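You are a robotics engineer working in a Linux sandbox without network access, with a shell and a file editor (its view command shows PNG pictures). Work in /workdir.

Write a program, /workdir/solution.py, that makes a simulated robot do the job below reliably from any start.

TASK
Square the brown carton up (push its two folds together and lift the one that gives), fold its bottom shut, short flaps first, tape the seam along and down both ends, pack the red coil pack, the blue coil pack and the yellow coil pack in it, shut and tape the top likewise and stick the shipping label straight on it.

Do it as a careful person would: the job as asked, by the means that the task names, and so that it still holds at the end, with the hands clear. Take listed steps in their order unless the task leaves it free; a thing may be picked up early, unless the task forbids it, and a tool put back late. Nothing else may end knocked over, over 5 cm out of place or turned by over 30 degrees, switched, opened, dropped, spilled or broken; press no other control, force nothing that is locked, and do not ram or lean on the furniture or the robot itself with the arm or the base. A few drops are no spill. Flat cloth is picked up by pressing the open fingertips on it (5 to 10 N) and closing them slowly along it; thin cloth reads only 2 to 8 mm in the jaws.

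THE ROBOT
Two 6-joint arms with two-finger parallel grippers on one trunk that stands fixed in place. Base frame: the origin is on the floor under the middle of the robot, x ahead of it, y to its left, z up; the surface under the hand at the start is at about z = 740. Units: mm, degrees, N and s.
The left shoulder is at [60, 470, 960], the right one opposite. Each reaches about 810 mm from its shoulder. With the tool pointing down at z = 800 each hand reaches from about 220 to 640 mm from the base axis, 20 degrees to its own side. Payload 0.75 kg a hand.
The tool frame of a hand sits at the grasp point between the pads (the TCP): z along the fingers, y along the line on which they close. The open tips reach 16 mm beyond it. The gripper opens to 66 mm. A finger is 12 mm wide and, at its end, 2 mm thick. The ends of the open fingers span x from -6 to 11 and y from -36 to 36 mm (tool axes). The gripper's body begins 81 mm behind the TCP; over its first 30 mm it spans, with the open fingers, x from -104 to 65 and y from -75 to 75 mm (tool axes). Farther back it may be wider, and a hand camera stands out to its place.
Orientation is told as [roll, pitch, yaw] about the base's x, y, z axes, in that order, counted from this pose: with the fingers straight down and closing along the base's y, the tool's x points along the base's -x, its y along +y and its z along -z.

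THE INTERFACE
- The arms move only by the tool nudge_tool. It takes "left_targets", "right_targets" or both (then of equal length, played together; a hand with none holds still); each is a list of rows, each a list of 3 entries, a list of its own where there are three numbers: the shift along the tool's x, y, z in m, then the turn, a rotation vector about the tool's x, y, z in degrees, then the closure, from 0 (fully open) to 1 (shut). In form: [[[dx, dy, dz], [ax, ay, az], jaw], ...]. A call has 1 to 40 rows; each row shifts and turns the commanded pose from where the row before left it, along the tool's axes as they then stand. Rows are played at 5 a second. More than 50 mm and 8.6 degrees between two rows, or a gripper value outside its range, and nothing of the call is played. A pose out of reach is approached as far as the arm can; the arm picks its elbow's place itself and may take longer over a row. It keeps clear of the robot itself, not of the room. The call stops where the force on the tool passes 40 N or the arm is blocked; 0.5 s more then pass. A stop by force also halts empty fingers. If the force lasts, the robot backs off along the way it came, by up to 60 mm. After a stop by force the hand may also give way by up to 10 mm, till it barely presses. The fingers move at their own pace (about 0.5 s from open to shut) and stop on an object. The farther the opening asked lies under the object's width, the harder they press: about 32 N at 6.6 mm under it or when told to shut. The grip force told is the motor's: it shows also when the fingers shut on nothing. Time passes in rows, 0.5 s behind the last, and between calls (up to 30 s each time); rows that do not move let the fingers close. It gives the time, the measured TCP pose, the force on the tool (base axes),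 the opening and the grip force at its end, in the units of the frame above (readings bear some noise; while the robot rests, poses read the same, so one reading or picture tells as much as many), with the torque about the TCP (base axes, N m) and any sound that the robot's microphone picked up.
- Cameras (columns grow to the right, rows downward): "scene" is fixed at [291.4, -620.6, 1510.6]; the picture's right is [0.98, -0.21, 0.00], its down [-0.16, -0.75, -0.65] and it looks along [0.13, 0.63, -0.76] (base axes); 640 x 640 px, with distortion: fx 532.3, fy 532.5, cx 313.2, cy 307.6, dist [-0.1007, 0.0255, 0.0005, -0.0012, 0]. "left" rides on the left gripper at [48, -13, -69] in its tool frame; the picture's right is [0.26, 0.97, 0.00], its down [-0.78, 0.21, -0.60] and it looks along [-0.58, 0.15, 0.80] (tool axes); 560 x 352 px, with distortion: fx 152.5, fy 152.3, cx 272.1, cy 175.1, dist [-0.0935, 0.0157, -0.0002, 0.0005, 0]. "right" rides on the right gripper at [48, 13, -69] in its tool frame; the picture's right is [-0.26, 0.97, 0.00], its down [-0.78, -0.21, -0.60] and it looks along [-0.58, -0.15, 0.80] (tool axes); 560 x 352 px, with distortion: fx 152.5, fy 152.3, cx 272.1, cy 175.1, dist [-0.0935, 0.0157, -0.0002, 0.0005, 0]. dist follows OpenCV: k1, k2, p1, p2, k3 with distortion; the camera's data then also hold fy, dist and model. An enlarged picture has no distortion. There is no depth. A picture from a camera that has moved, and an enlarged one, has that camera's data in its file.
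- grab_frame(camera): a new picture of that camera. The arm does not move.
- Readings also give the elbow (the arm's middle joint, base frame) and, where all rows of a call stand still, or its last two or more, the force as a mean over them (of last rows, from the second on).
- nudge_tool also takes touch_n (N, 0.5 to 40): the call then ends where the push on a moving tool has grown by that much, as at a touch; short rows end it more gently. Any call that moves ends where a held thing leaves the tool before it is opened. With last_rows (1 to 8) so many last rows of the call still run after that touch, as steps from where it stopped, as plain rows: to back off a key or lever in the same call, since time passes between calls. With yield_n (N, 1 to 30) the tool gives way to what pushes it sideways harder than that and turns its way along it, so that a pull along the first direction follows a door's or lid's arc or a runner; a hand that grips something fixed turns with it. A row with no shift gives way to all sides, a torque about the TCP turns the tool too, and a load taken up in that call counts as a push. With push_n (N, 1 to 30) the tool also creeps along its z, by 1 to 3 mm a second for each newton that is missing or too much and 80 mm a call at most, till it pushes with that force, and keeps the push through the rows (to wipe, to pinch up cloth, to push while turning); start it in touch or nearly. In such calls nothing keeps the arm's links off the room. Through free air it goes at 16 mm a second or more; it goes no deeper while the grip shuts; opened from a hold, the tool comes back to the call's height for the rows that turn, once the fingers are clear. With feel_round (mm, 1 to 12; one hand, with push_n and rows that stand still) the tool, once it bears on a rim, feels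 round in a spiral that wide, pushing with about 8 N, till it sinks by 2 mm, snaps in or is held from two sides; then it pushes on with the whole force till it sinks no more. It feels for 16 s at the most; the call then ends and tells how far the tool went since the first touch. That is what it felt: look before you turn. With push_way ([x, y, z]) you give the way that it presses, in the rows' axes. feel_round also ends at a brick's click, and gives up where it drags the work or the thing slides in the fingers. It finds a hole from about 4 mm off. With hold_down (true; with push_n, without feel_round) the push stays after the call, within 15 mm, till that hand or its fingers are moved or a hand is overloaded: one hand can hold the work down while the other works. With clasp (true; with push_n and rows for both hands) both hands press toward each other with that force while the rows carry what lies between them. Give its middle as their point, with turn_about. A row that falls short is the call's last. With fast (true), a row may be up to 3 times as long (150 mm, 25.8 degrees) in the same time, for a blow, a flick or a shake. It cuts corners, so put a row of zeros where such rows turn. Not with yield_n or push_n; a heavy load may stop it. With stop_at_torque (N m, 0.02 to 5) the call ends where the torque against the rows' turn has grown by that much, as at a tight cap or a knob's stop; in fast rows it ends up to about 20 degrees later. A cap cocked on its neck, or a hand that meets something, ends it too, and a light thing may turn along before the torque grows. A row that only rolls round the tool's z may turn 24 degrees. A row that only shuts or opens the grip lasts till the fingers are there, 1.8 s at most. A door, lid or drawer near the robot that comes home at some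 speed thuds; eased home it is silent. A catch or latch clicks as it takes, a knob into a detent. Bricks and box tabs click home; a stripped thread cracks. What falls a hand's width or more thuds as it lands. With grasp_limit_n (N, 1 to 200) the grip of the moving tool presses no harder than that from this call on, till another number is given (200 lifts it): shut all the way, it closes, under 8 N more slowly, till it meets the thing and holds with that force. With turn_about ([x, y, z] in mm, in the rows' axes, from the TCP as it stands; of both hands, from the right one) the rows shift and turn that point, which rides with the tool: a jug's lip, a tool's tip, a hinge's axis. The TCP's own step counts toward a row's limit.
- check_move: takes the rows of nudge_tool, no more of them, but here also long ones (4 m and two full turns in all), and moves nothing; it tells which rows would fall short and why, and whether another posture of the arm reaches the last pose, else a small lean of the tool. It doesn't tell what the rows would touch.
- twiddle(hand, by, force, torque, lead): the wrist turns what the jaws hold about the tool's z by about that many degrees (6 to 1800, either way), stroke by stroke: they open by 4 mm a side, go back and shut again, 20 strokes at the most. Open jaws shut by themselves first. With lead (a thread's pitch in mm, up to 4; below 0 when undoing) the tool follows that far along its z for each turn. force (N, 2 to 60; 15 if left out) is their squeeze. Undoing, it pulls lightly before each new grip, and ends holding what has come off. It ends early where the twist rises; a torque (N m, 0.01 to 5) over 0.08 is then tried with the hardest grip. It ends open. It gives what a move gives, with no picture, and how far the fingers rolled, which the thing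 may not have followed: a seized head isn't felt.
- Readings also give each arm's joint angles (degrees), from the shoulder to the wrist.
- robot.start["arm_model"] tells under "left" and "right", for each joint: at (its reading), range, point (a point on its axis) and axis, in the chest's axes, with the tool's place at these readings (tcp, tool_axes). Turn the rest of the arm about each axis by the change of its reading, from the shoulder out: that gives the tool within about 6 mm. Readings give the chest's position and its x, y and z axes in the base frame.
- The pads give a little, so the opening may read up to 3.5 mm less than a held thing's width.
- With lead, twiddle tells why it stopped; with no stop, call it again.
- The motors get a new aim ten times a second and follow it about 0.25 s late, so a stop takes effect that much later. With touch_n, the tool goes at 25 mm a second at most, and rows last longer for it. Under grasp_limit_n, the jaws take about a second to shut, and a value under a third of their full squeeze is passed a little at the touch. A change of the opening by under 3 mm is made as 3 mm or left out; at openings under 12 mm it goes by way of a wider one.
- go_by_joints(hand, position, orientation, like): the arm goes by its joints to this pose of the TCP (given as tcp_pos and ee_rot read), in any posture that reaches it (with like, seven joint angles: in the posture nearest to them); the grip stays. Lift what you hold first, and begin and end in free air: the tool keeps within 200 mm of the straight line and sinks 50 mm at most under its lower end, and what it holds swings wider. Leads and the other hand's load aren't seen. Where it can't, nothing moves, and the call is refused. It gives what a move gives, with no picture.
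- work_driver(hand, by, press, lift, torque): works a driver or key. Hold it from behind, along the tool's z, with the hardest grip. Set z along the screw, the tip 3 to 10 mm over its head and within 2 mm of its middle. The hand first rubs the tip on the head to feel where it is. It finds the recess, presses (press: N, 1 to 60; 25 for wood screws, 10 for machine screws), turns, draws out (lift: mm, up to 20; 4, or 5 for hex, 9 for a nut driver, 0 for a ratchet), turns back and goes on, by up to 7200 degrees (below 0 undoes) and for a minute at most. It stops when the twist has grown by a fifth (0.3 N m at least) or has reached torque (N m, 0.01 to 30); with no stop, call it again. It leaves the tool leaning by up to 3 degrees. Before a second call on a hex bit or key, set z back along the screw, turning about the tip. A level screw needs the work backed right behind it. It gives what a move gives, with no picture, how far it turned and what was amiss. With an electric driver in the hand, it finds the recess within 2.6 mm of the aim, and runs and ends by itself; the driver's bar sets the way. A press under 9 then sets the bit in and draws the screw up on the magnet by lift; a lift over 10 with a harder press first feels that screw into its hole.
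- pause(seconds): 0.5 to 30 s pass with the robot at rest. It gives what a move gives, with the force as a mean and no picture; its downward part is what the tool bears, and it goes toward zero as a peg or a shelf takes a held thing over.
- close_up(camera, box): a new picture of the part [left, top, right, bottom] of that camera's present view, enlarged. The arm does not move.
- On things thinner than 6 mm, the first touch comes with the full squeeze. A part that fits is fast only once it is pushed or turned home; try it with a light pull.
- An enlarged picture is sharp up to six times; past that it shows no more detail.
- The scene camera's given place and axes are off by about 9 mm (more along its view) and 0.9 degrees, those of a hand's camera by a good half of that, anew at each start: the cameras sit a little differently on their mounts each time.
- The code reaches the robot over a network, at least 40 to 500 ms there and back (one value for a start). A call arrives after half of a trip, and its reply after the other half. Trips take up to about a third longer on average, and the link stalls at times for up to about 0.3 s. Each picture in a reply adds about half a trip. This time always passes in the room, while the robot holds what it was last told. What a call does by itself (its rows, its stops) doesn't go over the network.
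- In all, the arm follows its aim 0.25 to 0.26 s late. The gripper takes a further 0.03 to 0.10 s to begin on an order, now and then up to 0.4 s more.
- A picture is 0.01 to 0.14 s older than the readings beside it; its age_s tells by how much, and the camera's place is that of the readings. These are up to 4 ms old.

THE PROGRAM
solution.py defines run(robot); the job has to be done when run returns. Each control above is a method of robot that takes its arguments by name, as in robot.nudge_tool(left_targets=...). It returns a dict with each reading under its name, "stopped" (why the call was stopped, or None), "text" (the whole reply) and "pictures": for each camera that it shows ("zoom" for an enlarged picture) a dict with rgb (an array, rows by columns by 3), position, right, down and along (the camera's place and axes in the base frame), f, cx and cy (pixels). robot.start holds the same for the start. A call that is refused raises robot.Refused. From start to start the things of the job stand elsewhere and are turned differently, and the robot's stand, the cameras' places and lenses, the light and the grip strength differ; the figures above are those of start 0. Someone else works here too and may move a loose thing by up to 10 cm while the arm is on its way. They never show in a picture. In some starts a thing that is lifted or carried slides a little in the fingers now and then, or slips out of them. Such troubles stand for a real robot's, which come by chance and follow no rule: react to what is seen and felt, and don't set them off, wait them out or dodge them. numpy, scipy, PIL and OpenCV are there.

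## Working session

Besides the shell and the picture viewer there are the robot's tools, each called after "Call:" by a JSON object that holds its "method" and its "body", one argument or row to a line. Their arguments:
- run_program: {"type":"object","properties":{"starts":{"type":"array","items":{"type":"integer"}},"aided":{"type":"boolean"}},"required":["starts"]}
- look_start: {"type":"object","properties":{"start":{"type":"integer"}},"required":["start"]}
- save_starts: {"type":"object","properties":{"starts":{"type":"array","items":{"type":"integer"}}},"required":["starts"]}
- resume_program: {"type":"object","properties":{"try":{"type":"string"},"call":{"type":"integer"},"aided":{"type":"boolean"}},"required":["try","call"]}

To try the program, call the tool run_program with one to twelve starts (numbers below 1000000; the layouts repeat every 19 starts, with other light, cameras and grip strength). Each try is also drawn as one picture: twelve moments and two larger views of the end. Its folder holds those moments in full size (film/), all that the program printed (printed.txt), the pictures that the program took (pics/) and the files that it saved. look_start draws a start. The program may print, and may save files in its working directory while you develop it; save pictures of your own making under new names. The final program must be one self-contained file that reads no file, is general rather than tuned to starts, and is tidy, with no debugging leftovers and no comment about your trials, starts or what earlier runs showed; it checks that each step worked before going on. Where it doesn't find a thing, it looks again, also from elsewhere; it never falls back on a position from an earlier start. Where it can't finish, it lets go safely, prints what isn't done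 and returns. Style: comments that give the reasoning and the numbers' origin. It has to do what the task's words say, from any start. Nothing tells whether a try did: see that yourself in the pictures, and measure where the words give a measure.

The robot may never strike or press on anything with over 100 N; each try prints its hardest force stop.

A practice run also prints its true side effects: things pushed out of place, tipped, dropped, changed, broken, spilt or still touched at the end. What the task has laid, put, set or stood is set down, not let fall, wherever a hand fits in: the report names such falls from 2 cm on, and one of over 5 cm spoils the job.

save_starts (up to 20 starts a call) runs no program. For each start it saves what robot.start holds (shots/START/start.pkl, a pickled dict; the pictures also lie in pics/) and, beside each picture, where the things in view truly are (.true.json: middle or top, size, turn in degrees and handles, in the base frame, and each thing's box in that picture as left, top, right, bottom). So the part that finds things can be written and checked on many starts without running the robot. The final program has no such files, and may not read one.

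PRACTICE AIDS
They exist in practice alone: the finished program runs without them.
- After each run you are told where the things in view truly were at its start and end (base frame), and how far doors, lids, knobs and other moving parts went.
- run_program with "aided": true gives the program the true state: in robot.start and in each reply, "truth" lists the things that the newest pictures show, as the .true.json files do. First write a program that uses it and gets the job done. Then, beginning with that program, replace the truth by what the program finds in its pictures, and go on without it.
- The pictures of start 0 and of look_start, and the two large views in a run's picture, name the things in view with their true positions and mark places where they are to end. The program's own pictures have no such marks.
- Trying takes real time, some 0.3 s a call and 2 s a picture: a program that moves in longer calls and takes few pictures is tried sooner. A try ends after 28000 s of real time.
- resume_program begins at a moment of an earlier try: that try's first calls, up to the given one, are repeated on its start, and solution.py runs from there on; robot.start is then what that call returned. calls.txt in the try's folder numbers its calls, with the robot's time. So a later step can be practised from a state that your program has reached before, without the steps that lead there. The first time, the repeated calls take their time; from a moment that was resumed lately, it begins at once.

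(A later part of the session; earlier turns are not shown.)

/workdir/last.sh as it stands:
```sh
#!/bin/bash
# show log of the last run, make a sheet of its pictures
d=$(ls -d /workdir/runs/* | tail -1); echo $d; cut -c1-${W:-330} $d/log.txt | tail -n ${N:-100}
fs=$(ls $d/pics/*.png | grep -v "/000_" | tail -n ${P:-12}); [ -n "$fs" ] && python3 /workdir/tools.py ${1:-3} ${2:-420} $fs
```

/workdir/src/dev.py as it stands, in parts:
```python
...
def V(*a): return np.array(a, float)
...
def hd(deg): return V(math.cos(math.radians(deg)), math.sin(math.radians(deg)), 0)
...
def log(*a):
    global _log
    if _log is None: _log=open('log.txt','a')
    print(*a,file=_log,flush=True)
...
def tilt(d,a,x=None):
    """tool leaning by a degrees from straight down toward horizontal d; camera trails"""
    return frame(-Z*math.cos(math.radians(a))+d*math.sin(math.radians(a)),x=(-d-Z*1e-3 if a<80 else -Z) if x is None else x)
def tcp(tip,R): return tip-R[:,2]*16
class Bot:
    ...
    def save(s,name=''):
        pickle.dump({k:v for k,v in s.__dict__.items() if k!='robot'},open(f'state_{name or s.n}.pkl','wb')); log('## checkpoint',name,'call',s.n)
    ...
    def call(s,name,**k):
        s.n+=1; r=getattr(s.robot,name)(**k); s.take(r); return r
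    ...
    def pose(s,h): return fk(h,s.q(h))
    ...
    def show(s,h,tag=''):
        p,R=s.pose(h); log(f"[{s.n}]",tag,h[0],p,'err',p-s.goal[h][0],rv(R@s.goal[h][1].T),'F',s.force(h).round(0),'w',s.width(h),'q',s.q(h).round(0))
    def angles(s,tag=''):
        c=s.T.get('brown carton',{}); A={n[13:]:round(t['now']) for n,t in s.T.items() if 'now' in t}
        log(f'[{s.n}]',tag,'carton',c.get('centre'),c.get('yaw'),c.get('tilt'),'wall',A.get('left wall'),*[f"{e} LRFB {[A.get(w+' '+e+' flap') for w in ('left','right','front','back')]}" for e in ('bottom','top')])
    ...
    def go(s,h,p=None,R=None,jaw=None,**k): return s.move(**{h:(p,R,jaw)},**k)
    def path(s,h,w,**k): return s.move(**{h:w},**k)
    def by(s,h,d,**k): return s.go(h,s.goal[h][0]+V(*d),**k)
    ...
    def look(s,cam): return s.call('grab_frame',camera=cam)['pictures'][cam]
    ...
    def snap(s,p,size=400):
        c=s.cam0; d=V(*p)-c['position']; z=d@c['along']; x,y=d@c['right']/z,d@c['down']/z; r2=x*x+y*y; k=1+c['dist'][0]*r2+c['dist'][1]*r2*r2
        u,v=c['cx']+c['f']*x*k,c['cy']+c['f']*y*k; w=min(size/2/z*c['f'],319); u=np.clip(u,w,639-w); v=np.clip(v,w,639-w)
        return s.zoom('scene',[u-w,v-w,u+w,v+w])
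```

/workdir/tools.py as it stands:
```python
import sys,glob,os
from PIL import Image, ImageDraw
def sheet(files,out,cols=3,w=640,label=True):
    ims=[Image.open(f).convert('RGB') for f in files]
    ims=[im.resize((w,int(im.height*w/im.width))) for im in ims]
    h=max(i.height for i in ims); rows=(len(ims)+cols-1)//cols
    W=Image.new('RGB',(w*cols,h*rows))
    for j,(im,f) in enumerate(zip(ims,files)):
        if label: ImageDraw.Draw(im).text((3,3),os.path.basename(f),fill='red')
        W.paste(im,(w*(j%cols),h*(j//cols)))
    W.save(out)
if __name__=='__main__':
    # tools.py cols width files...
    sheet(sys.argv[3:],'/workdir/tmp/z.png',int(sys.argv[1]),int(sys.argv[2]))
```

View /workdir/tmp/z.png

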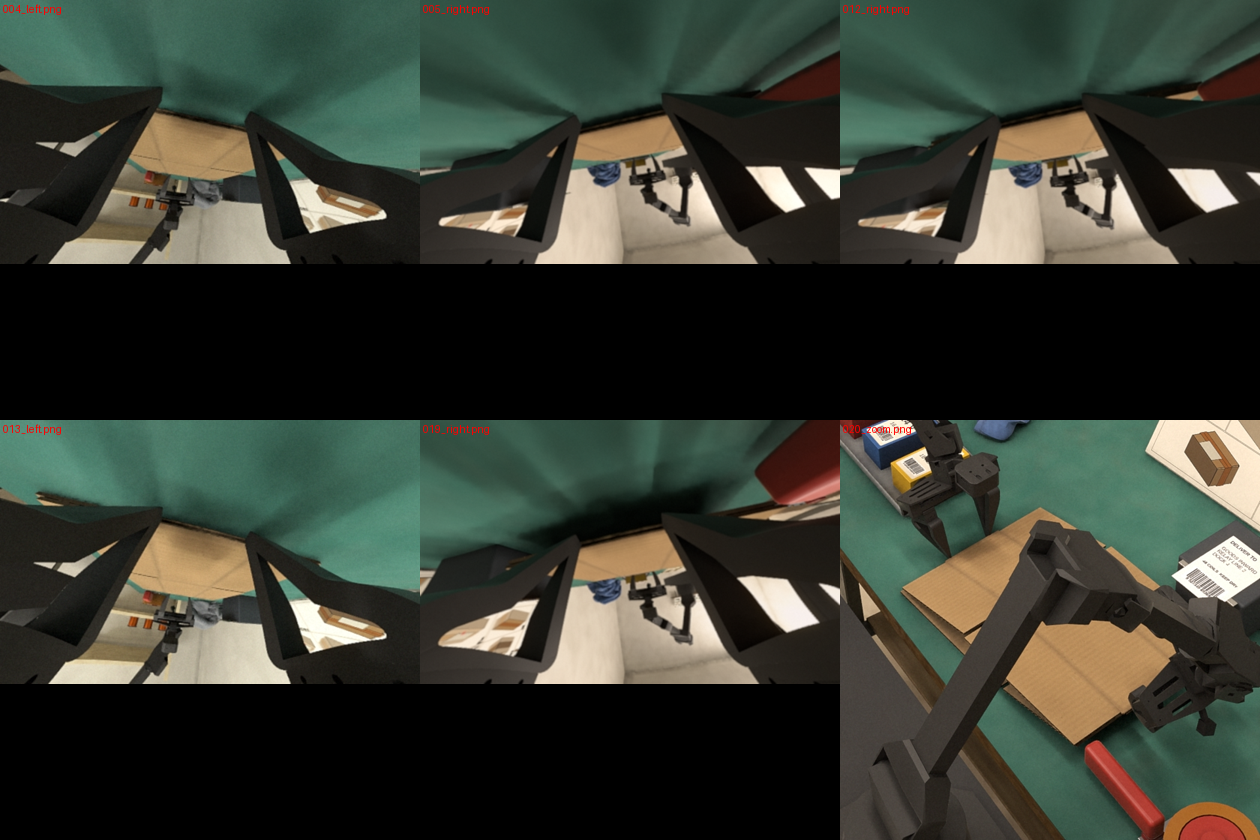

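```bash
cd /workdir
cat > solution.py <<'EOF'
import sys; sys.path.insert(0,'/workdir/src')
from dev import *
def run(robot):
    b=Bot(robot,'/workdir/runs/008_start5/state_17.pkl')
    c=b.T['brown carton']; e=hd(c['yaw']); f=np.cross(Z,e); O=V(*c['centre']); O[2]=740
    A=O-110*e; B=O+110*e+Z*2
    RR=b.goal['right'][1]
    def arc(t): 
        t=math.radians(t); return tcp(B+150*(math.cos(t)*e+math.sin(t)*Z)-Z*(6+6*t)+e*(3*t-5),RR)
    log(arc(13),b.goal['right'][0])
    for a0,a1 in ((15,40),(45,65),(70,90)):
        b.path('right',[(arc(t),RR) for t in range(a0,a1+1,5)],step=8); b.show('right'); b.show('left'); b.angles()
    b.snap(O+Z*60,550); b.save('90')
    b.path('right',[(arc(t),RR) for t in range(90,59,-5)],step=8); b.angles()
    b.by('right',e*40); b.angles('released')
    b.call('pause',seconds=10); b.angles('10s'); b.snap(O+Z*60,550)
EOF
```

```text
(no output)
```

Call:
{"method": "resume_program", "body": {
  "try": "008_start5",
  "call": 17,
  "aided": true
}}

```text
start 5: the program ran to its end; ended at 39 s after 8 calls; force stops 2, the hardest at 43 N; side effects: none; picture: runs/009_start5/film.png
truly, at the start (base frame, mm): brown carton middle [412.0, -144.0, 742.0], turned -83.0 degrees; red coil pack middle [423.0, 302.0, 766.0], turned -88.0 degrees; brown carton inside top [368.0, -150.0, 819.0], turned -83.0 degrees; blue coil pack middle [425.0, 214.0, 766.0], turned -90.0 degrees; yellow coil pack middle [426.0, 126.0, 766.0], turned -87.0 degrees; shipping label middle [619.0, -307.0, 815.0], turned -84.0 degrees; grey pack tray middle [425.0, 214.0, 747.0], turned -89.0 degrees; brown carton front bottom flap middle [324.0, -156.0, 742.0], turned to 0.0 degrees (shut 90.0, open 0.0); brown carton left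 bottom flap middle [324.0, -121.0, 749.0], turned to 0.0 degrees (shut 90.0, open 0.0); brown carton left wall middle [408.0, -110.0, 749.0], turned to 2.0 degrees (shut 90.0, open 0.0); brown carton back bottom flap middle [344.0, -305.0, 751.0], turned to 0.2 degrees (shut 90.0, open 0.0); brown carton back wall middle [432.0, -293.0, 751.0], turned to 178.0 degrees (shut 90.0, open 0.0); blue work shirt middle [625.0, 288.0, 784.0], its own corners (two of the hem, then the upper outer ends) [[533.0, 280.0, 743.0], [636.0, 306.0, 742.0], [545.0, 164.0, 752.0], [558.0, 347.0, 741.0]], the middle of its top edge [734.0, 257.0, 745.0], 12% lying open; brown carton right wall middle [436.0, -328.0, 744.0], turned to 2.0 degrees (shut 90.0, open 0.0); brown carton left top flap middle [492.0, -99.0, 749.0], turned to 0.0 degrees (shut 90.0, open 0.0); brown carton front top flap middle [501.0, -133.0, 742.0], turned to 0.0 degrees (shut 90.0, open 0.0)
truly, at the end (base frame, mm): brown carton middle [423.0, -134.0, 742.0], turned -85.0 degrees; red coil pack middle [423.0, 302.0, 766.0], turned -88.0 degrees; brown carton inside top [378.0, -138.0, 819.0], turned -85.0 degrees; blue coil pack middle [425.0, 214.0, 766.0], turned -90.0 degrees; yellow coil pack middle [426.0, 126.0, 766.0], turned -87.0 degrees; shipping label middle [619.0, -307.0, 815.0], turned -84.0 degrees; brown carton left wall middle [419.0, -90.0, 781.0], turned to 27.7 degrees (shut 90.0, open 0.0); brown carton back wall middle [434.0, -266.0, 816.0], turned to 152.3 degrees (shut 90.0, open 0.0); brown carton left bottom flap middle [334.0, -97.0, 780.0], turned to 0.0 degrees (shut 90.0, open 0.0); brown carton left top flap middle [503.0, -82.0, 781.0], turned to 0.0 degrees (shut 90.0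, open 0.0); brown carton right wall middle [438.0, -311.0, 777.0], turned to 27.7 degrees (shut 90.0, open 0.0); brown carton back top flap middle [522.0, -259.0, 816.0], turned to -0.3 degrees (shut 90.0, open 0.0); brown carton back bottom flap middle [345.0, -274.0, 815.0], turned to 0.3 degrees (shut 90.0, open 0.0); brown carton front bottom flap middle [334.0, -142.0, 742.0], turned to 0.3 degrees (shut 90.0, open 0.0); brown carton right top flap middle [523.0, -303.0, 778.0], turned to -0.0 degrees (shut 90.0, open 0.0); brown carton right bottom flap middle [353.0, -318.0, 777.0], turned to -0.0 degrees (shut 90.0, open 0.0)
truly, parts that move: brown carton front bottom flap turns from 90 (shut) to 0 (open) degrees: 0 at the start, 0 to 0.3 on the way, 0.3 at the end; brown carton left bottom flap turns from 90 (shut) to 0 (open) degrees: 0 at the start, 0 to 0 on the way, 0 at the end; brown carton left wall turns from 90 (shut) to 0 (open) degrees: 2 at the start, 2 to 73.5 on the way, 27.7 at the end; brown carton back bottom flap turns from 90 (shut) to 0 (open) degrees: 0.2 at the start, 0.2 to 0.3 on the way, 0.3 at the end; brown carton back wall turns from 90 (shut) to 0 (open) degrees: 178 at the start, 106.5 to 178 on the way, 152.3 at the end; brown carton right wall turns from 90 (shut) to 0 (open) degrees: 2 at the start, 2 to 73.5 on the way, 27.7 at the end; brown carton left top flap turns from 90 (shut) to 0 (open) degrees: 0 at the start, 0 to 0 on the way, 0 at the end; brown carton front top flap turns from 90 (shut) to 0 (open) degrees: 0 at the start, 0 to 0 on the way, -0 at the end
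```

```bash
cd /workdir; ./last.sh 2 500
```

```text
/workdir/runs/009_start5
resumed /workdir/runs/008_start5/state_17.pkl 17
[ 442.4 -396.6  781.5] [ 442.5 -392.3  790.1]
[18]  r [ 441.6 -377.5  842.1] err [  2.2 -10.7   0.8] [-0.3 -0.3 -0.9] F [  9. -13.  -0.] w 66.0 q [  -3.   23.  110.   40.   60. -124.]
[18]  l [399.4 -17.9 758.7] err [2.4 3.3 0.2] [0.6 0.2 0.1] F [-6. 11. 11.] w 66.0 q [ 51.  51.  72.  21.  38. -46.]
[18]  carton [415.0, -138.0, 743.0] -84.0 0 wall 36 bottom LRFB [0, 0, 0, 0] top LRFB [0, 0, 0, 0]
[19]  r [ 436.9 -324.8  889. ] err [ 2.8 -7.8 10.8] [ 0.3 -0.9 -0.7] F [ -8. -13.  12.] w 66.0 q [   5.   17.  109.   41.   61. -115.]
[19]  l [399.6 -17.7 758.6] err [2.6 3.5 0.1] [0.6 0.2 0.3] F [-7. 13. 11.] w 66.0 q [ 51.  51.  72.  21.  38. -46.]
[19]  carton [415.0, -138.0, 743.0] -84.0 1 wall 64 bottom LRFB [0, 0, 0, 0] top LRFB [0, 0, 0, 0]
[20] note: stops so far: 1, the hardest at 42 N | stopped in row 9 (right hand): the force on the tool passed its limit at 42 N (the readings are from after the stop); the commanded pose is now the measured one
[20]  r [ 439.1 -305.4  899.1] err [0. 0. 0.] [0. 0. 0.] F [ 0. -1.  1.] w 66.0 q [   8.   16.  108.   40.   60. -111.]
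[20]  l [401.8 -16.1 758.6] err [4.8 5.1 0.1] [0.5 0.5 0.7] F [-2.  2.  6.] w 65.3 q [ 51.  51.  72.  21.  38. -46.]
[20]  carton [418.0, -137.0, 743.0] -83.0 1 wall 71 bottom LRFB [0, 0, 0, 0] top LRFB [0, 0, 0, 0]
## checkpoint 90 call 21
[22] note: stops so far: 2, the hardest at 43 N | stopped in row 6 (right hand): the force on the tool passed its limit at 43 N (the readings are from after the stop); the commanded pose is now the measured one
[22]  carton [423.0, -135.0, 742.0] -85.0 0 wall 74 bottom LRFB [0, 0, 0, 0] top LRFB [0, 0, 0, 0]
[23] note: stops so far: 2, the hardest at 43 N
[23] released carton [423.0, -134.0, 742.0] -85.0 0 wall 28 bottom LRFB [0, 0, 0, 0] top LRFB [0, 0, 0, 0]
[24] 10s carton [423.0, -134.0, 742.0] -85.0 0 wall 28 bottom LRFB [0, 0, 0, 0] top LRFB [0, 0, 0, 0]
```

View /workdir/tmp/z.png

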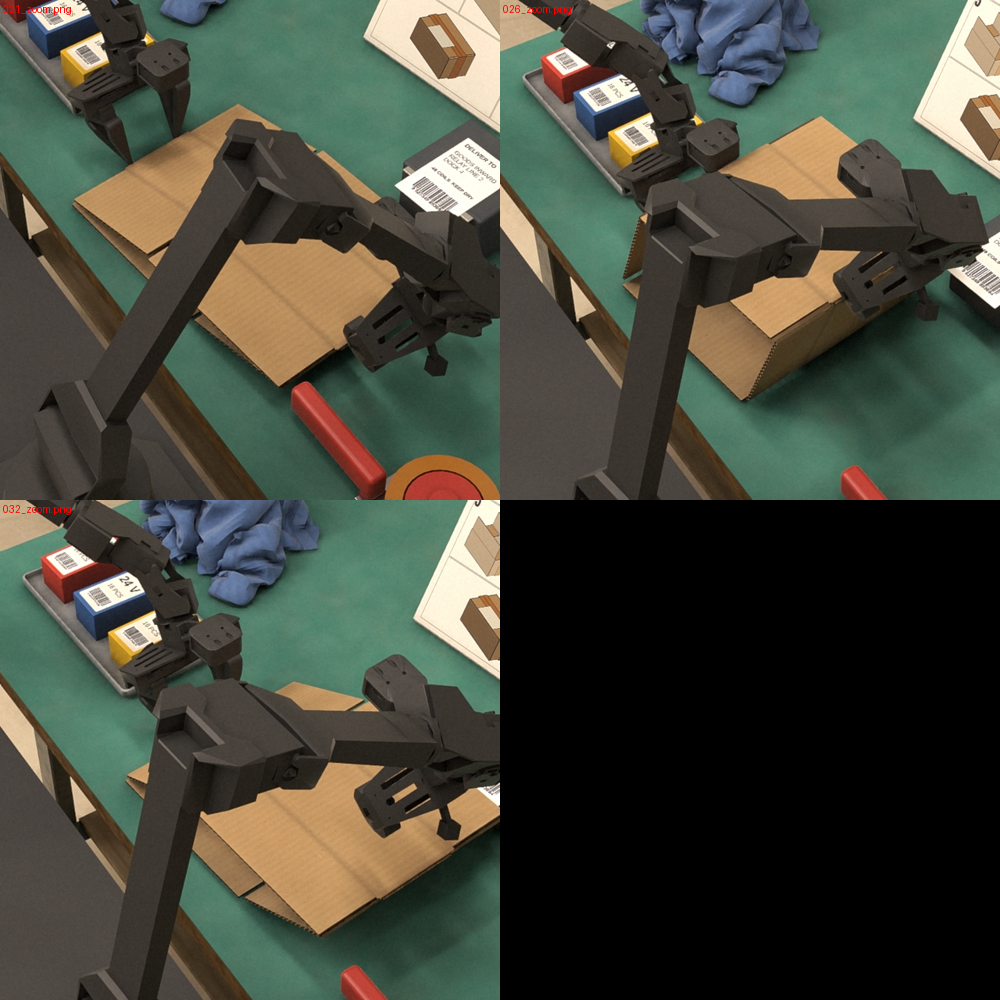

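```bash
cd /workdir
cat > solution.py <<'EOF'
import sys; sys.path.insert(0,'/workdir/src')
from dev import *
def run(robot):
    b=Bot(robot,'/workdir/runs/008_start5/state_17.pkl')
    c=b.T['brown carton']; e=hd(c['yaw']); f=np.cross(Z,e); O=V(*c['centre']); O[2]=740
    A=O-110*e; B=O+110*e+Z*2
    RL=tilt(e,40); tipL=b.goal['left'][0]+b.goal['left'][1][:,2]*16
    b.go('left',tcp(tipL+Z*1.5,RL),RL)
    def arc(t,press):
        R=tilt(-e,np.interp(t,[15,70],[35,60])); t=math.radians(t); d=math.cos(t)*e+math.sin(t)*Z
        return (B+(153-press)*d+R[:,0]*6+R[:,2]*(10-16),R)
    log(arc(13,12)[0],b.goal['right'][0])
    for a0,a1 in ((15,40),(45,65),(70,80)):
        b.path('right',[arc(t,12) for t in range(a0,a1+1,5)],step=8); b.show('right'); b.angles()
    b.look('right')
    b.by('left',-e*25+Z*60); b.by('left',-e*120+Z*80); b.angles('left gone');  b.save('80')
    for a0,a1 in ((85,100),(105,120),(125,135)):
        b.path('right',[arc(t,10) for t in range(a0,a1+1,5)],step=8); b.show('right'); b.angles()
    b.snap(O+Z*60,550); b.look('right')
    b.path('right',[arc(t,0) for t in range(135,79,-5)],step=8); b.angles()
    b.by('right',e*40+Z*20); b.angles('released')
    b.call('pause',seconds=10); b.angles('10s'); b.snap(O+Z*60,550); b.save('sq')
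EOF
```

```text
(no output)
```

Call:
{"method": "resume_program", "body": {
  "try": "008_start5",
  "call": 17,
  "aided": true
}}

```text
start 5: the program ran to its end; ended at 53 s after 16 calls; force stops 0; side effects: none; picture: runs/010_start5/film.png
truly, at the start (base frame, mm): brown carton middle [412.0, -144.0, 742.0], turned -83.0 degrees; red coil pack middle [423.0, 302.0, 766.0], turned -88.0 degrees; brown carton inside top [368.0, -150.0, 819.0], turned -83.0 degrees; blue coil pack middle [425.0, 214.0, 766.0], turned -90.0 degrees; yellow coil pack middle [426.0, 126.0, 766.0], turned -87.0 degrees; shipping label middle [619.0, -307.0, 815.0], turned -84.0 degrees; grey pack tray middle [425.0, 214.0, 747.0], turned -89.0 degrees; brown carton front bottom flap middle [324.0, -156.0, 742.0], turned to 0.0 degrees (shut 90.0, open 0.0); brown carton left bottom flap middle [324.0, -121.0, 749.0], turned to 0.0 degrees (shut 90.0, open 0.0); brown carton left wall middle [408.0, -110.0, 749.0], turned to 2.0 degrees (shut 90.0, open 0.0); brown carton back bottom flap middle [344.0, -305.0, 751.0], turned to 0.2 degrees (shut 90.0, open 0.0); brown carton back wall middle [432.0, -293.0, 751.0], turned to 178.0 degrees (shut 90.0, open 0.0); blue work shirt middle [625.0, 288.0, 784.0], its own corners (two of the hem, then the upper outer ends) [[533.0, 280.0, 743.0], [636.0, 306.0, 742.0], [545.0, 164.0, 752.0], [558.0, 347.0, 741.0]], the middle of its top edge [734.0, 257.0, 745.0], 12% lying open; brown carton right wall middle [436.0, -328.0, 744.0], turned to 2.0 degrees (shut 90.0, open 0.0); brown carton left top flap middle [492.0, -99.0, 749.0], turned to 0.0 degrees (shut 90.0, open 0.0); brown carton front top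 flap middle [501.0, -133.0, 742.0], turned to 0.0 degrees (shut 90.0, open 0.0)
truly, at the end (base frame, mm): brown carton middle [396.0, -35.0, 742.0], turned -87.0 degrees; red coil pack middle [423.0, 302.0, 766.0], turned -88.0 degrees; brown carton inside top [352.0, -37.0, 818.0], turned -87.0 degrees; blue coil pack middle [425.0, 214.0, 766.0], turned -90.0 degrees; yellow coil pack middle [426.0, 126.0, 766.0], turned -87.0 degrees; shipping label middle [619.0, -307.0, 815.0], turned -84.0 degrees; brown carton left wall middle [394.0, 4.0, 769.0], turned to 18.5 degrees (shut 90.0, open 0.0); brown carton right wall middle [406.0, -217.0, 766.0], turned to 18.5 degrees (shut 90.0, open 0.0); grey pack tray middle [425.0, 214.0, 747.0], turned -89.0 degrees; brown carton back wall middle [404.0, -177.0, 793.0], turned to 161.5 degrees (shut 90.0, open 0.0); brown carton right top flap middle [490.0, -212.0, 766.0], turned to -0.0 degrees (shut 90.0, open 0.0); brown carton left bottom flap middle [310.0, 0.0, 769.0], turned to 0.1 degrees (shut 90.0, open 0.0); brown carton back top flap middle [492.0, -173.0, 793.0], turned to -0.0 degrees (shut 90.0, open 0.0); brown carton left top flap middle [479.0, 8.0, 769.0], turned to 0.9 degrees (shut 90.0, open 0.0); brown carton right bottom flap middle [321.0, -221.0, 766.0], turned to -0.0 degrees (shut 90.0, open 0.0); brown carton back bottom flap middle [315.0, -182.0, 793.0], turned to 0.3 degrees (shut 90.0, open 0.0)
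truly, parts that move: brown carton front bottom flap turns from 90 (shut) to 0 (open) degrees: 0 at the start, 0 to 0.7 on the way, 0.5 at the end; brown carton left bottom flap turns from 90 (shut) to 0 (open) degrees: 0 at the start, 0 to 0.1 on the way, 0.1 at the end; brown carton left wall turns from 90 (shut) to 0 (open) degrees: 2 at the start, 2 to 67.4 on the way, 18.5 at the end; brown carton back bottom flap turns from 90 (shut) to 0 (open) degrees: 0.2 at the start, 0.2 to 0.3 on the way, 0.3 at the end; brown carton back wall turns from 90 (shut) to 0 (open) degrees: 178 at the start, 112.7 to 178 on the way, 161.5 at the end; brown carton right wall turns from 90 (shut) to 0 (open) degrees: 2 at the start, 2 to 67.3 on the way, 18.5 at the end; brown carton left top flap turns from 90 (shut) to 0 (open) degrees: 0 at the start, 0 to 0.9 on the way, 0.9 at the end; brown carton front top flap turns from 90 (shut) to 0 (open) degrees: 0 at the start, 0 to 0.1 on the way, 0.1 at the end
```

```bash
cd /workdir; P=4 ./last.sh 4 400
```

```text
/workdir/runs/010_start5
resumed /workdir/runs/008_start5/state_17.pkl 17
[ 441.7 -391.3  775.2] [ 442.5 -392.3  790.1]
[19]  r [ 442.  -379.2  835.5] err [  3.4 -16.9   3.1] [-0.4 -1.  -0.8] F [  4. -19.   4.] w 66.0 q [  -8.   28.  110.   51.   65. -135.]
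[19]  carton [419.0, -133.0, 744.0] -84.0 1 wall 35 bottom LRFB [0, 0, 1, 0] top LRFB [0, 0, 0, 0]
[20]  r [ 438.6 -319.8  887.7] err [ 5.  -5.9 19.8] [ 1.2 -1.  -1.2] F [ -3. -15.  20.] w 66.0 q [  -3.   25.  110.   63.   73. -135.]
[20]  carton [419.0, -133.0, 744.0] -84.0 1 wall 67 bottom LRFB [0, 0, 1, 0] top LRFB [0, 0, 0, 0]
[21]  r [ 432.  -277.8  889.9] err [ 2.   1.1 11.3] [ 0.5 -1.2 -0.3] F [ 2. -2.  3.] w 66.0 q [   3.   25.  112.   67.   70. -135.]
[21]  carton [413.0, -133.0, 782.0] -85.0 19 wall 51 bottom LRFB [0, 0, 1, 0] top LRFB [0, 0, 0, 0]
[24] left gone carton [407.0, -69.0, 764.0] -83.0 12 wall 38 bottom LRFB [0, 0, 0, 0] top LRFB [0, 0, 0, 0]
## checkpoint 80 call 24
[25]  r [ 424.2 -230.   880.7] err [-0.5 -0.2  0.1] [ 0.3  0.4 -0.4] F [-5. -2.  4.] w 66.0 q [  10.   26.  112.   72.   66. -132.]
[25]  carton [396.0, -33.0, 765.0] -87.0 12 wall 38 bottom LRFB [0, 0, 0, 0] top LRFB [1, 0, 0, 0]
[26]  r [ 418.8 -183.9  860.9] err [-1.  -0.5 -2.7] [-0.1  0.7 -0.3] F [-10.  -6.   5.] w 66.0 q [  17.   30.  110.   77.   61. -133.]
[26]  carton [395.0, -30.0, 775.0] -87.0 18 wall 38 bottom LRFB [0, 0, 0, 0] top LRFB [1, 0, 0, 0]
[27]  r [ 417.2 -154.9  838.5] err [ 0.5 -0.9 -2.4] [-0.2  0.8 -0.4] F [-9. -5.  4.] w 66.0 q [  21.   34.  108.   81.   58. -134.]
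[27]  carton [395.0, -28.0, 782.0] -87.0 22 wall 33 bottom LRFB [0, 0, 0, 0] top LRFB [1, 0, 0, 0]
[30]  carton [396.0, -35.0, 742.0] -87.0 0 wall 18 bottom LRFB [0, 0, 0, 0] top LRFB [1, 0, 0, 0]
[31] released carton [396.0, -35.0, 742.0] -87.0 0 wall 18 bottom LRFB [0, 0, 0, 0] top LRFB [1, 0, 0, 0]
[32] 10s carton [396.0, -35.0, 742.0] -87.0 0 wall 18 bottom LRFB [0, 0, 0, 0] top LRFB [1, 0, 0, 0]
## checkpoint sq call 33
```

View /workdir/tmp/z.png

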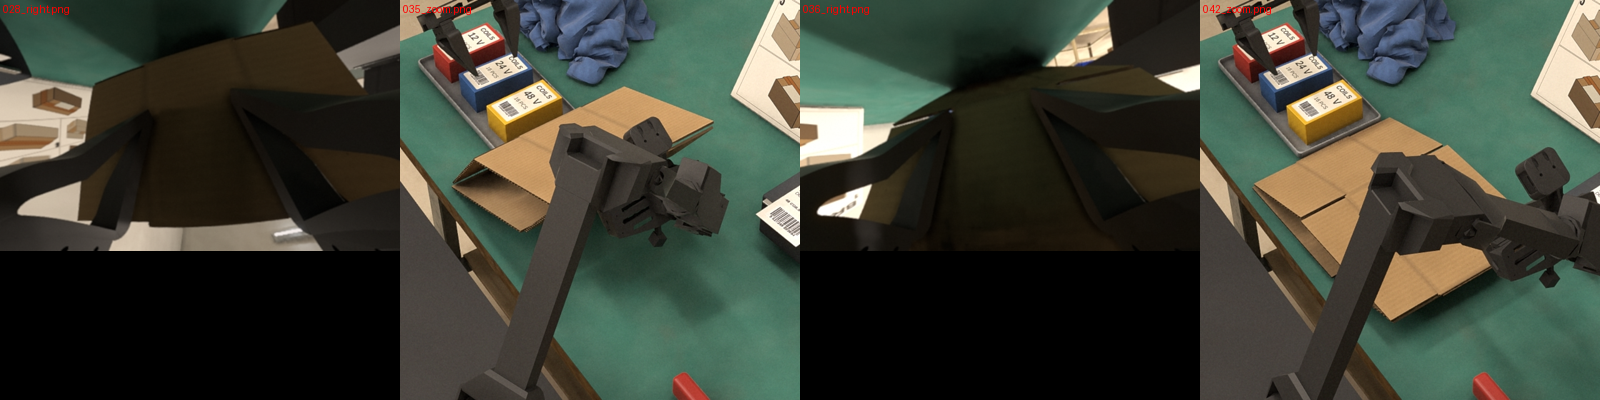

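```bash
cd /workdir && ls && ls runs src tmp && cat src/dev.py && cat last.sh
```

```text
last.sh
pics
runs
shots
solution.py
src
start0
tmp
tools.py
runs:
002_start0
003_start10
003_start4
003_start5
004_start0
005_start5
006_start5
007_start15
007_start5
008_start5
009_start5
010_start5

src:
__pycache__
dev.py
lib0.py
vis.py

tmp:
a.py
all0.png
all1.png
all2.png
cal1.py
cal2.py
z.png
"""development helpers (never part of the final program)"""
import json, math, time, pickle, os, sys
import numpy as np
from scipy.spatial.transform import Rotation as Rot
np.set_printoptions(precision=1, suppress=True, linewidth=200)
DOWN = np.diag([-1.0, 1.0, -1.0])
X, Y, Z = np.eye(3)
def V(*a): return np.array(a, float)
def unit(v): v=np.asarray(v,float); return v/np.linalg.norm(v)
def rot(axis, deg): return Rot.from_rotvec(unit(axis)*math.radians(deg)).as_matrix()
def rv(R): return np.degrees(Rot.from_matrix(R).as_rotvec())
def rm(v): return Rot.from_rotvec(np.radians(v)).as_matrix()
def from_rpy(rpy): return Rot.from_euler('xyz', rpy, degrees=True).as_matrix() @ DOWN
def to_rpy(R): return Rot.from_matrix(R @ DOWN).as_euler('xyz', degrees=True)
def hd(deg): return V(math.cos(math.radians(deg)), math.sin(math.radians(deg)), 0)
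def frame(z, y=None, x=None):
    z=unit(z)
    if y is not None:
        y=unit(y-z*(z@y)); x=np.cross(y,z)
    else:
        x=unit(x-z*(z@x)); y=np.cross(z,x)
    return np.stack([x,y,z],1)
SIDE={'left':-1,'right':1}
SH={'left':V(60,470,960),'right':V(60,-470,960)}
UP,FORE,HAND,BEND=305.9,300.0,199.7,11.25
LIM=np.array([[-175,175],[-104,70],[2,178],[-175,175],[-105,126],[-175,175]],float)
def fk(h,q,full=False):
    s=SIDE[h]
    R0=rot(Z,s*q[0]); el=SH[h]+R0@rot(Y,q[1]+BEND)@V(0,0,UP)
    R2=R0@rot(Y,q[1]+q[2]); wr=el+R2@V(0,0,FORE)
    R=R2@rot(Z,s*q[3])@rot(Y,q[4])@rot(Z,s*q[5])
    p=wr+R[:,2]*HAND
    return (p,R,el,wr) if full else (p,R)
def ik(h,p,R,near=None):
    """all postures, nearest to `near` first"""
    s=SIDE[h]; w=p-R[:,2]*HAND-SH[h]; d=np.linalg.norm(w)
    if d>UP+FORE-1: return []
    q0=math.degrees(math.atan2(w[1],w[0])); a=math.degrees(math.atan2(math.hypot(w[0],w[1]),w[2]))
    b=math.degrees(math.acos(np.clip((UP**2+d*d-FORE**2)/(2*UP*d),-1,1))); c=math.degrees(math.acos(np.clip((FORE**2+d*d-UP**2)/(2*FORE*d),-1,1)))
    q1=a-b-BEND; q2=a+c-q1
    M=(rot(Z,q0)@rot(Y,q1+q2)).T@R; out=[]
    for sg in (1,-1):
        q4=sg*math.degrees(math.acos(np.clip(M[2,2],-1,1)))
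        q3=math.degrees(math.atan2(sg*M[1,2],sg*M[0,2])); q5=math.degrees(math.atan2(sg*M[2,1],-sg*M[2,0]))
        out.append(V(s*q0,q1,q2,s*q3,q4,s*q5))
    if near is not None: out.sort(key=lambda q: np.abs(q-near).sum())
    return out
def margin(q): return np.minimum(q-LIM[:,0],LIM[:,1]-q).min()
_log=None
def log(*a):
    global _log
    if _log is None: _log=open('log.txt','a')
    print(*a,file=_log,flush=True)
BAND=V(.13,1.0,.35,.25,.22,.25)
OFFS={5:{'left':V(.47,.13,-.3,-1.47,.38,1.18),'right':V(-.65,-.03,.22,1.84,-.89,-5.3)},
      15:{'left':V(-.29,-.11,.07,1.35,-.43,-2.6),'right':V(.43,.21,-.3,-.28,-.4,-1.05)}}
def tilt(d,a,x=None):
    """tool leaning by a degrees from straight down toward horizontal d; camera trails"""
    return frame(-Z*math.cos(math.radians(a))+d*math.sin(math.radians(a)),x=(-d-Z*1e-3 if a<80 else -Z) if x is None else x)
def tcp(tip,R): return tip-R[:,2]*16
class Bot:
    def __init__(s,robot,state=None,start=None):
        s.robot=robot; s.n=0; s.r=None; s.T={}; s.extra={}
        if state:
            d=pickle.load(open(state,'rb')); s.__dict__.update(d); s.robot=robot
            s.take(robot.start); log('resumed',state,s.n)
        else:
            s.take(robot.start); s.cam0={k:v for k,v in robot.start['pictures']['scene'].items() if k!='rgb'}
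            s.off=OFFS[start]; s.cmd={h:s.read(h) for h in SIDE}; s.jaw={h:0.0 for h in SIDE}
            s.qg={h:s.q(h) for h in SIDE}; s.lead={h:np.zeros(6) for h in SIDE}; s.goal={h:s.pose(h) for h in SIDE}
    def save(s,name=''):
        pickle.dump({k:v for k,v in s.__dict__.items() if k!='robot'},open(f'state_{name or s.n}.pkl','wb')); log('## checkpoint',name,'call',s.n)
    def take(s,r):
        if 'time' in r: s.r={k:v for k,v in r.items() if k!='pictures'}
        for t in r.get('truth') or []: s.T[t['name']]=t
    def call(s,name,**k):
        s.n+=1; r=getattr(s.robot,name)(**k); s.take(r); return r
    def read(s,h): return V(*s.r[h+'_tcp_pos']),from_rpy(s.r[h+'_ee_rot'])
    def q(s,h):
        q=np.delete(V(*s.r[h+'_joint angles']),2); qs=ik(h,*s.read(h),q)
        return (qs[0] if qs and abs(q[4])>10 else q)+s.off[h]
    def pose(s,h): return fk(h,s.q(h))
    def force(s,h): return V(*s.r[h+'_ft_force'])
    def width(s,h): return s.r[h+'_gripper_width']
    def show(s,h,tag=''):
        p,R=s.pose(h); log(f"[{s.n}]",tag,h[0],p,'err',p-s.goal[h][0],rv(R@s.goal[h][1].T),'F',s.force(h).round(0),'w',s.width(h),'q',s.q(h).round(0))
    def angles(s,tag=''):
        c=s.T.get('brown carton',{}); A={n[13:]:round(t['now']) for n,t in s.T.items() if 'now' in t}
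        log(f'[{s.n}]',tag,'carton',c.get('centre'),c.get('yaw'),c.get('tilt'),'wall',A.get('left wall'),*[f"{e} LRFB {[A.get(w+' '+e+' flap') for w in ('left','right','front','back')]}" for e in ('bottom','top')])
    def move(s,left=None,right=None,step=30,turn=7,settle=0,**opt):
        """each hand: list of (p,R[,jaw]) true waypoints (None keeps), equal length"""
        paths={h:w for h,w in (('left',left),('right',right)) if w is not None}
        paths={h:([w] if isinstance(w,tuple) else w) for h,w in paths.items()}
        cur={h:(s.goal[h][0],s.goal[h][1],s.jaw[h]) for h in paths}; seq={h:[] for h in paths}
        for i in range(len(next(iter(paths.values())))):
            nxt={}
            for h in paths:
                w=tuple(paths[h][i])+(None,)*3; nxt[h]=tuple(c if a is None else a for a,c in zip(w,cur[h]))
            n=max(1,*[math.ceil(max(np.linalg.norm(nxt[h][0]-cur[h][0])/step,np.linalg.norm(rv(cur[h][1].T@nxt[h][1]))/min(turn,5.5))-1e-6) for h in paths])
            for h in paths:
                (p0,R0,j0),(p1,R1,j1)=cur[h],nxt[h]; a=rv(R0.T@R1)
                seq[h]+=[(p0+(p1-p0)*k/n,R0@rm(a*k/n),j1) for k in range(1,n+1)]
            cur=nxt
        for h in paths: seq[h]+=[seq[h][-1]]*settle
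        N=len(next(iter(seq.values()))); plan={h:[] for h in paths}
        for h in paths:
            q=s.qg[h]; lead=s.lead[h]
            for k,(p,R,j) in enumerate(seq[h]):
                qs=ik(h,p,R,q)
                if not qs or margin(qs[0])<0 or np.abs(qs[0]-q).max()>60:
                    log('!! ik trouble',h,k,N,p,q,qs[0] if qs else None); raise RuntimeError('ik')
                lead=np.clip(lead+(qs[0]-q)/0.25,-1,1); q=qs[0]
                plan[h].append((fk(h,q-s.off[h]+lead*BAND),q,lead,(p,R),j))
        for a in range(0,N,40):
            args=dict(opt); first={h:s.cmd[h] for h in paths}
            for h in paths:
                p,R=s.cmd[h]; rows=[]
                for (p1,R1),s.qg[h],s.lead[h],s.goal[h],s.jaw[h] in plan[h][a:a+40]:
                    rows.append([(R.T@(p1-p)/1000).tolist(),rv(R.T@R1).tolist(),float(s.jaw[h])]); p,R=p1,R1
                args[h+'_targets']=rows; s.cmd[h]=(p,R)
            r=s.call('nudge_tool',**args)
            notes=[l for l in r['text'].split('\n') if not any(l.startswith(k) for k in ('time','left_','right_','chest','left joints','right joints'))]
            if notes: log(f'[{s.n}] note:',' | '.join(notes)[:300])
            if r['stopped']:
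                for h in paths: s.cmd[h]=s.read(h); s.qg[h]=s.q(h); s.goal[h]=s.pose(h); s.lead[h]=np.zeros(6)
                return r['stopped']
    def go(s,h,p=None,R=None,jaw=None,**k): return s.move(**{h:(p,R,jaw)},**k)
    def path(s,h,w,**k): return s.move(**{h:w},**k)
    def by(s,h,d,**k): return s.go(h,s.goal[h][0]+V(*d),**k)
    def joints(s,h,p,R,like=None):
        q=ik(h,p,R,s.qg[h] if like is None else like); q=[a for a in q if margin(a)>0][0]; pc,Rc=fk(h,q-s.off[h])
        r=s.call('go_by_joints',hand=h,position=pc.tolist(),orientation=to_rpy(Rc).tolist(),like=np.insert(q-s.off[h],2,0).tolist())
        s.cmd[h]=(pc,Rc); s.qg[h]=q; s.goal[h]=(p,R); s.lead[h]=np.zeros(6)
        if r['stopped']: log('joints stopped',r['stopped'])
    def look(s,cam): return s.call('grab_frame',camera=cam)['pictures'][cam]
    def zoom(s,cam,box): return s.call('close_up',camera=cam,box=[int(v) for v in box])['pictures']['zoom']
    def snap(s,p,size=400):
        c=s.cam0; d=V(*p)-c['position']; z=d@c['along']; x,y=d@c['right']/z,d@c['down']/z; r2=x*x+y*y; k=1+c['dist'][0]*r2+c['dist'][1]*r2*r2
        u,v=c['cx']+c['f']*x*k,c['cy']+c['f']*y*k; w=min(size/2/z*c['f'],319); u=np.clip(u,w,639-w); v=np.clip(v,w,639-w)
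        return s.zoom('scene',[u-w,v-w,u+w,v+w])
#!/bin/bash
# show log of the last run, make a sheet of its pictures
d=$(ls -d /workdir/runs/* | tail -1); echo $d; cut -c1-${W:-330} $d/log.txt | tail -n ${N:-100}
fs=$(ls $d/pics/*.png | grep -v "/000_" | tail -n ${P:-12}); [ -n "$fs" ] && python3 /workdir/tools.py ${1:-3} ${2:-420} $fs
```

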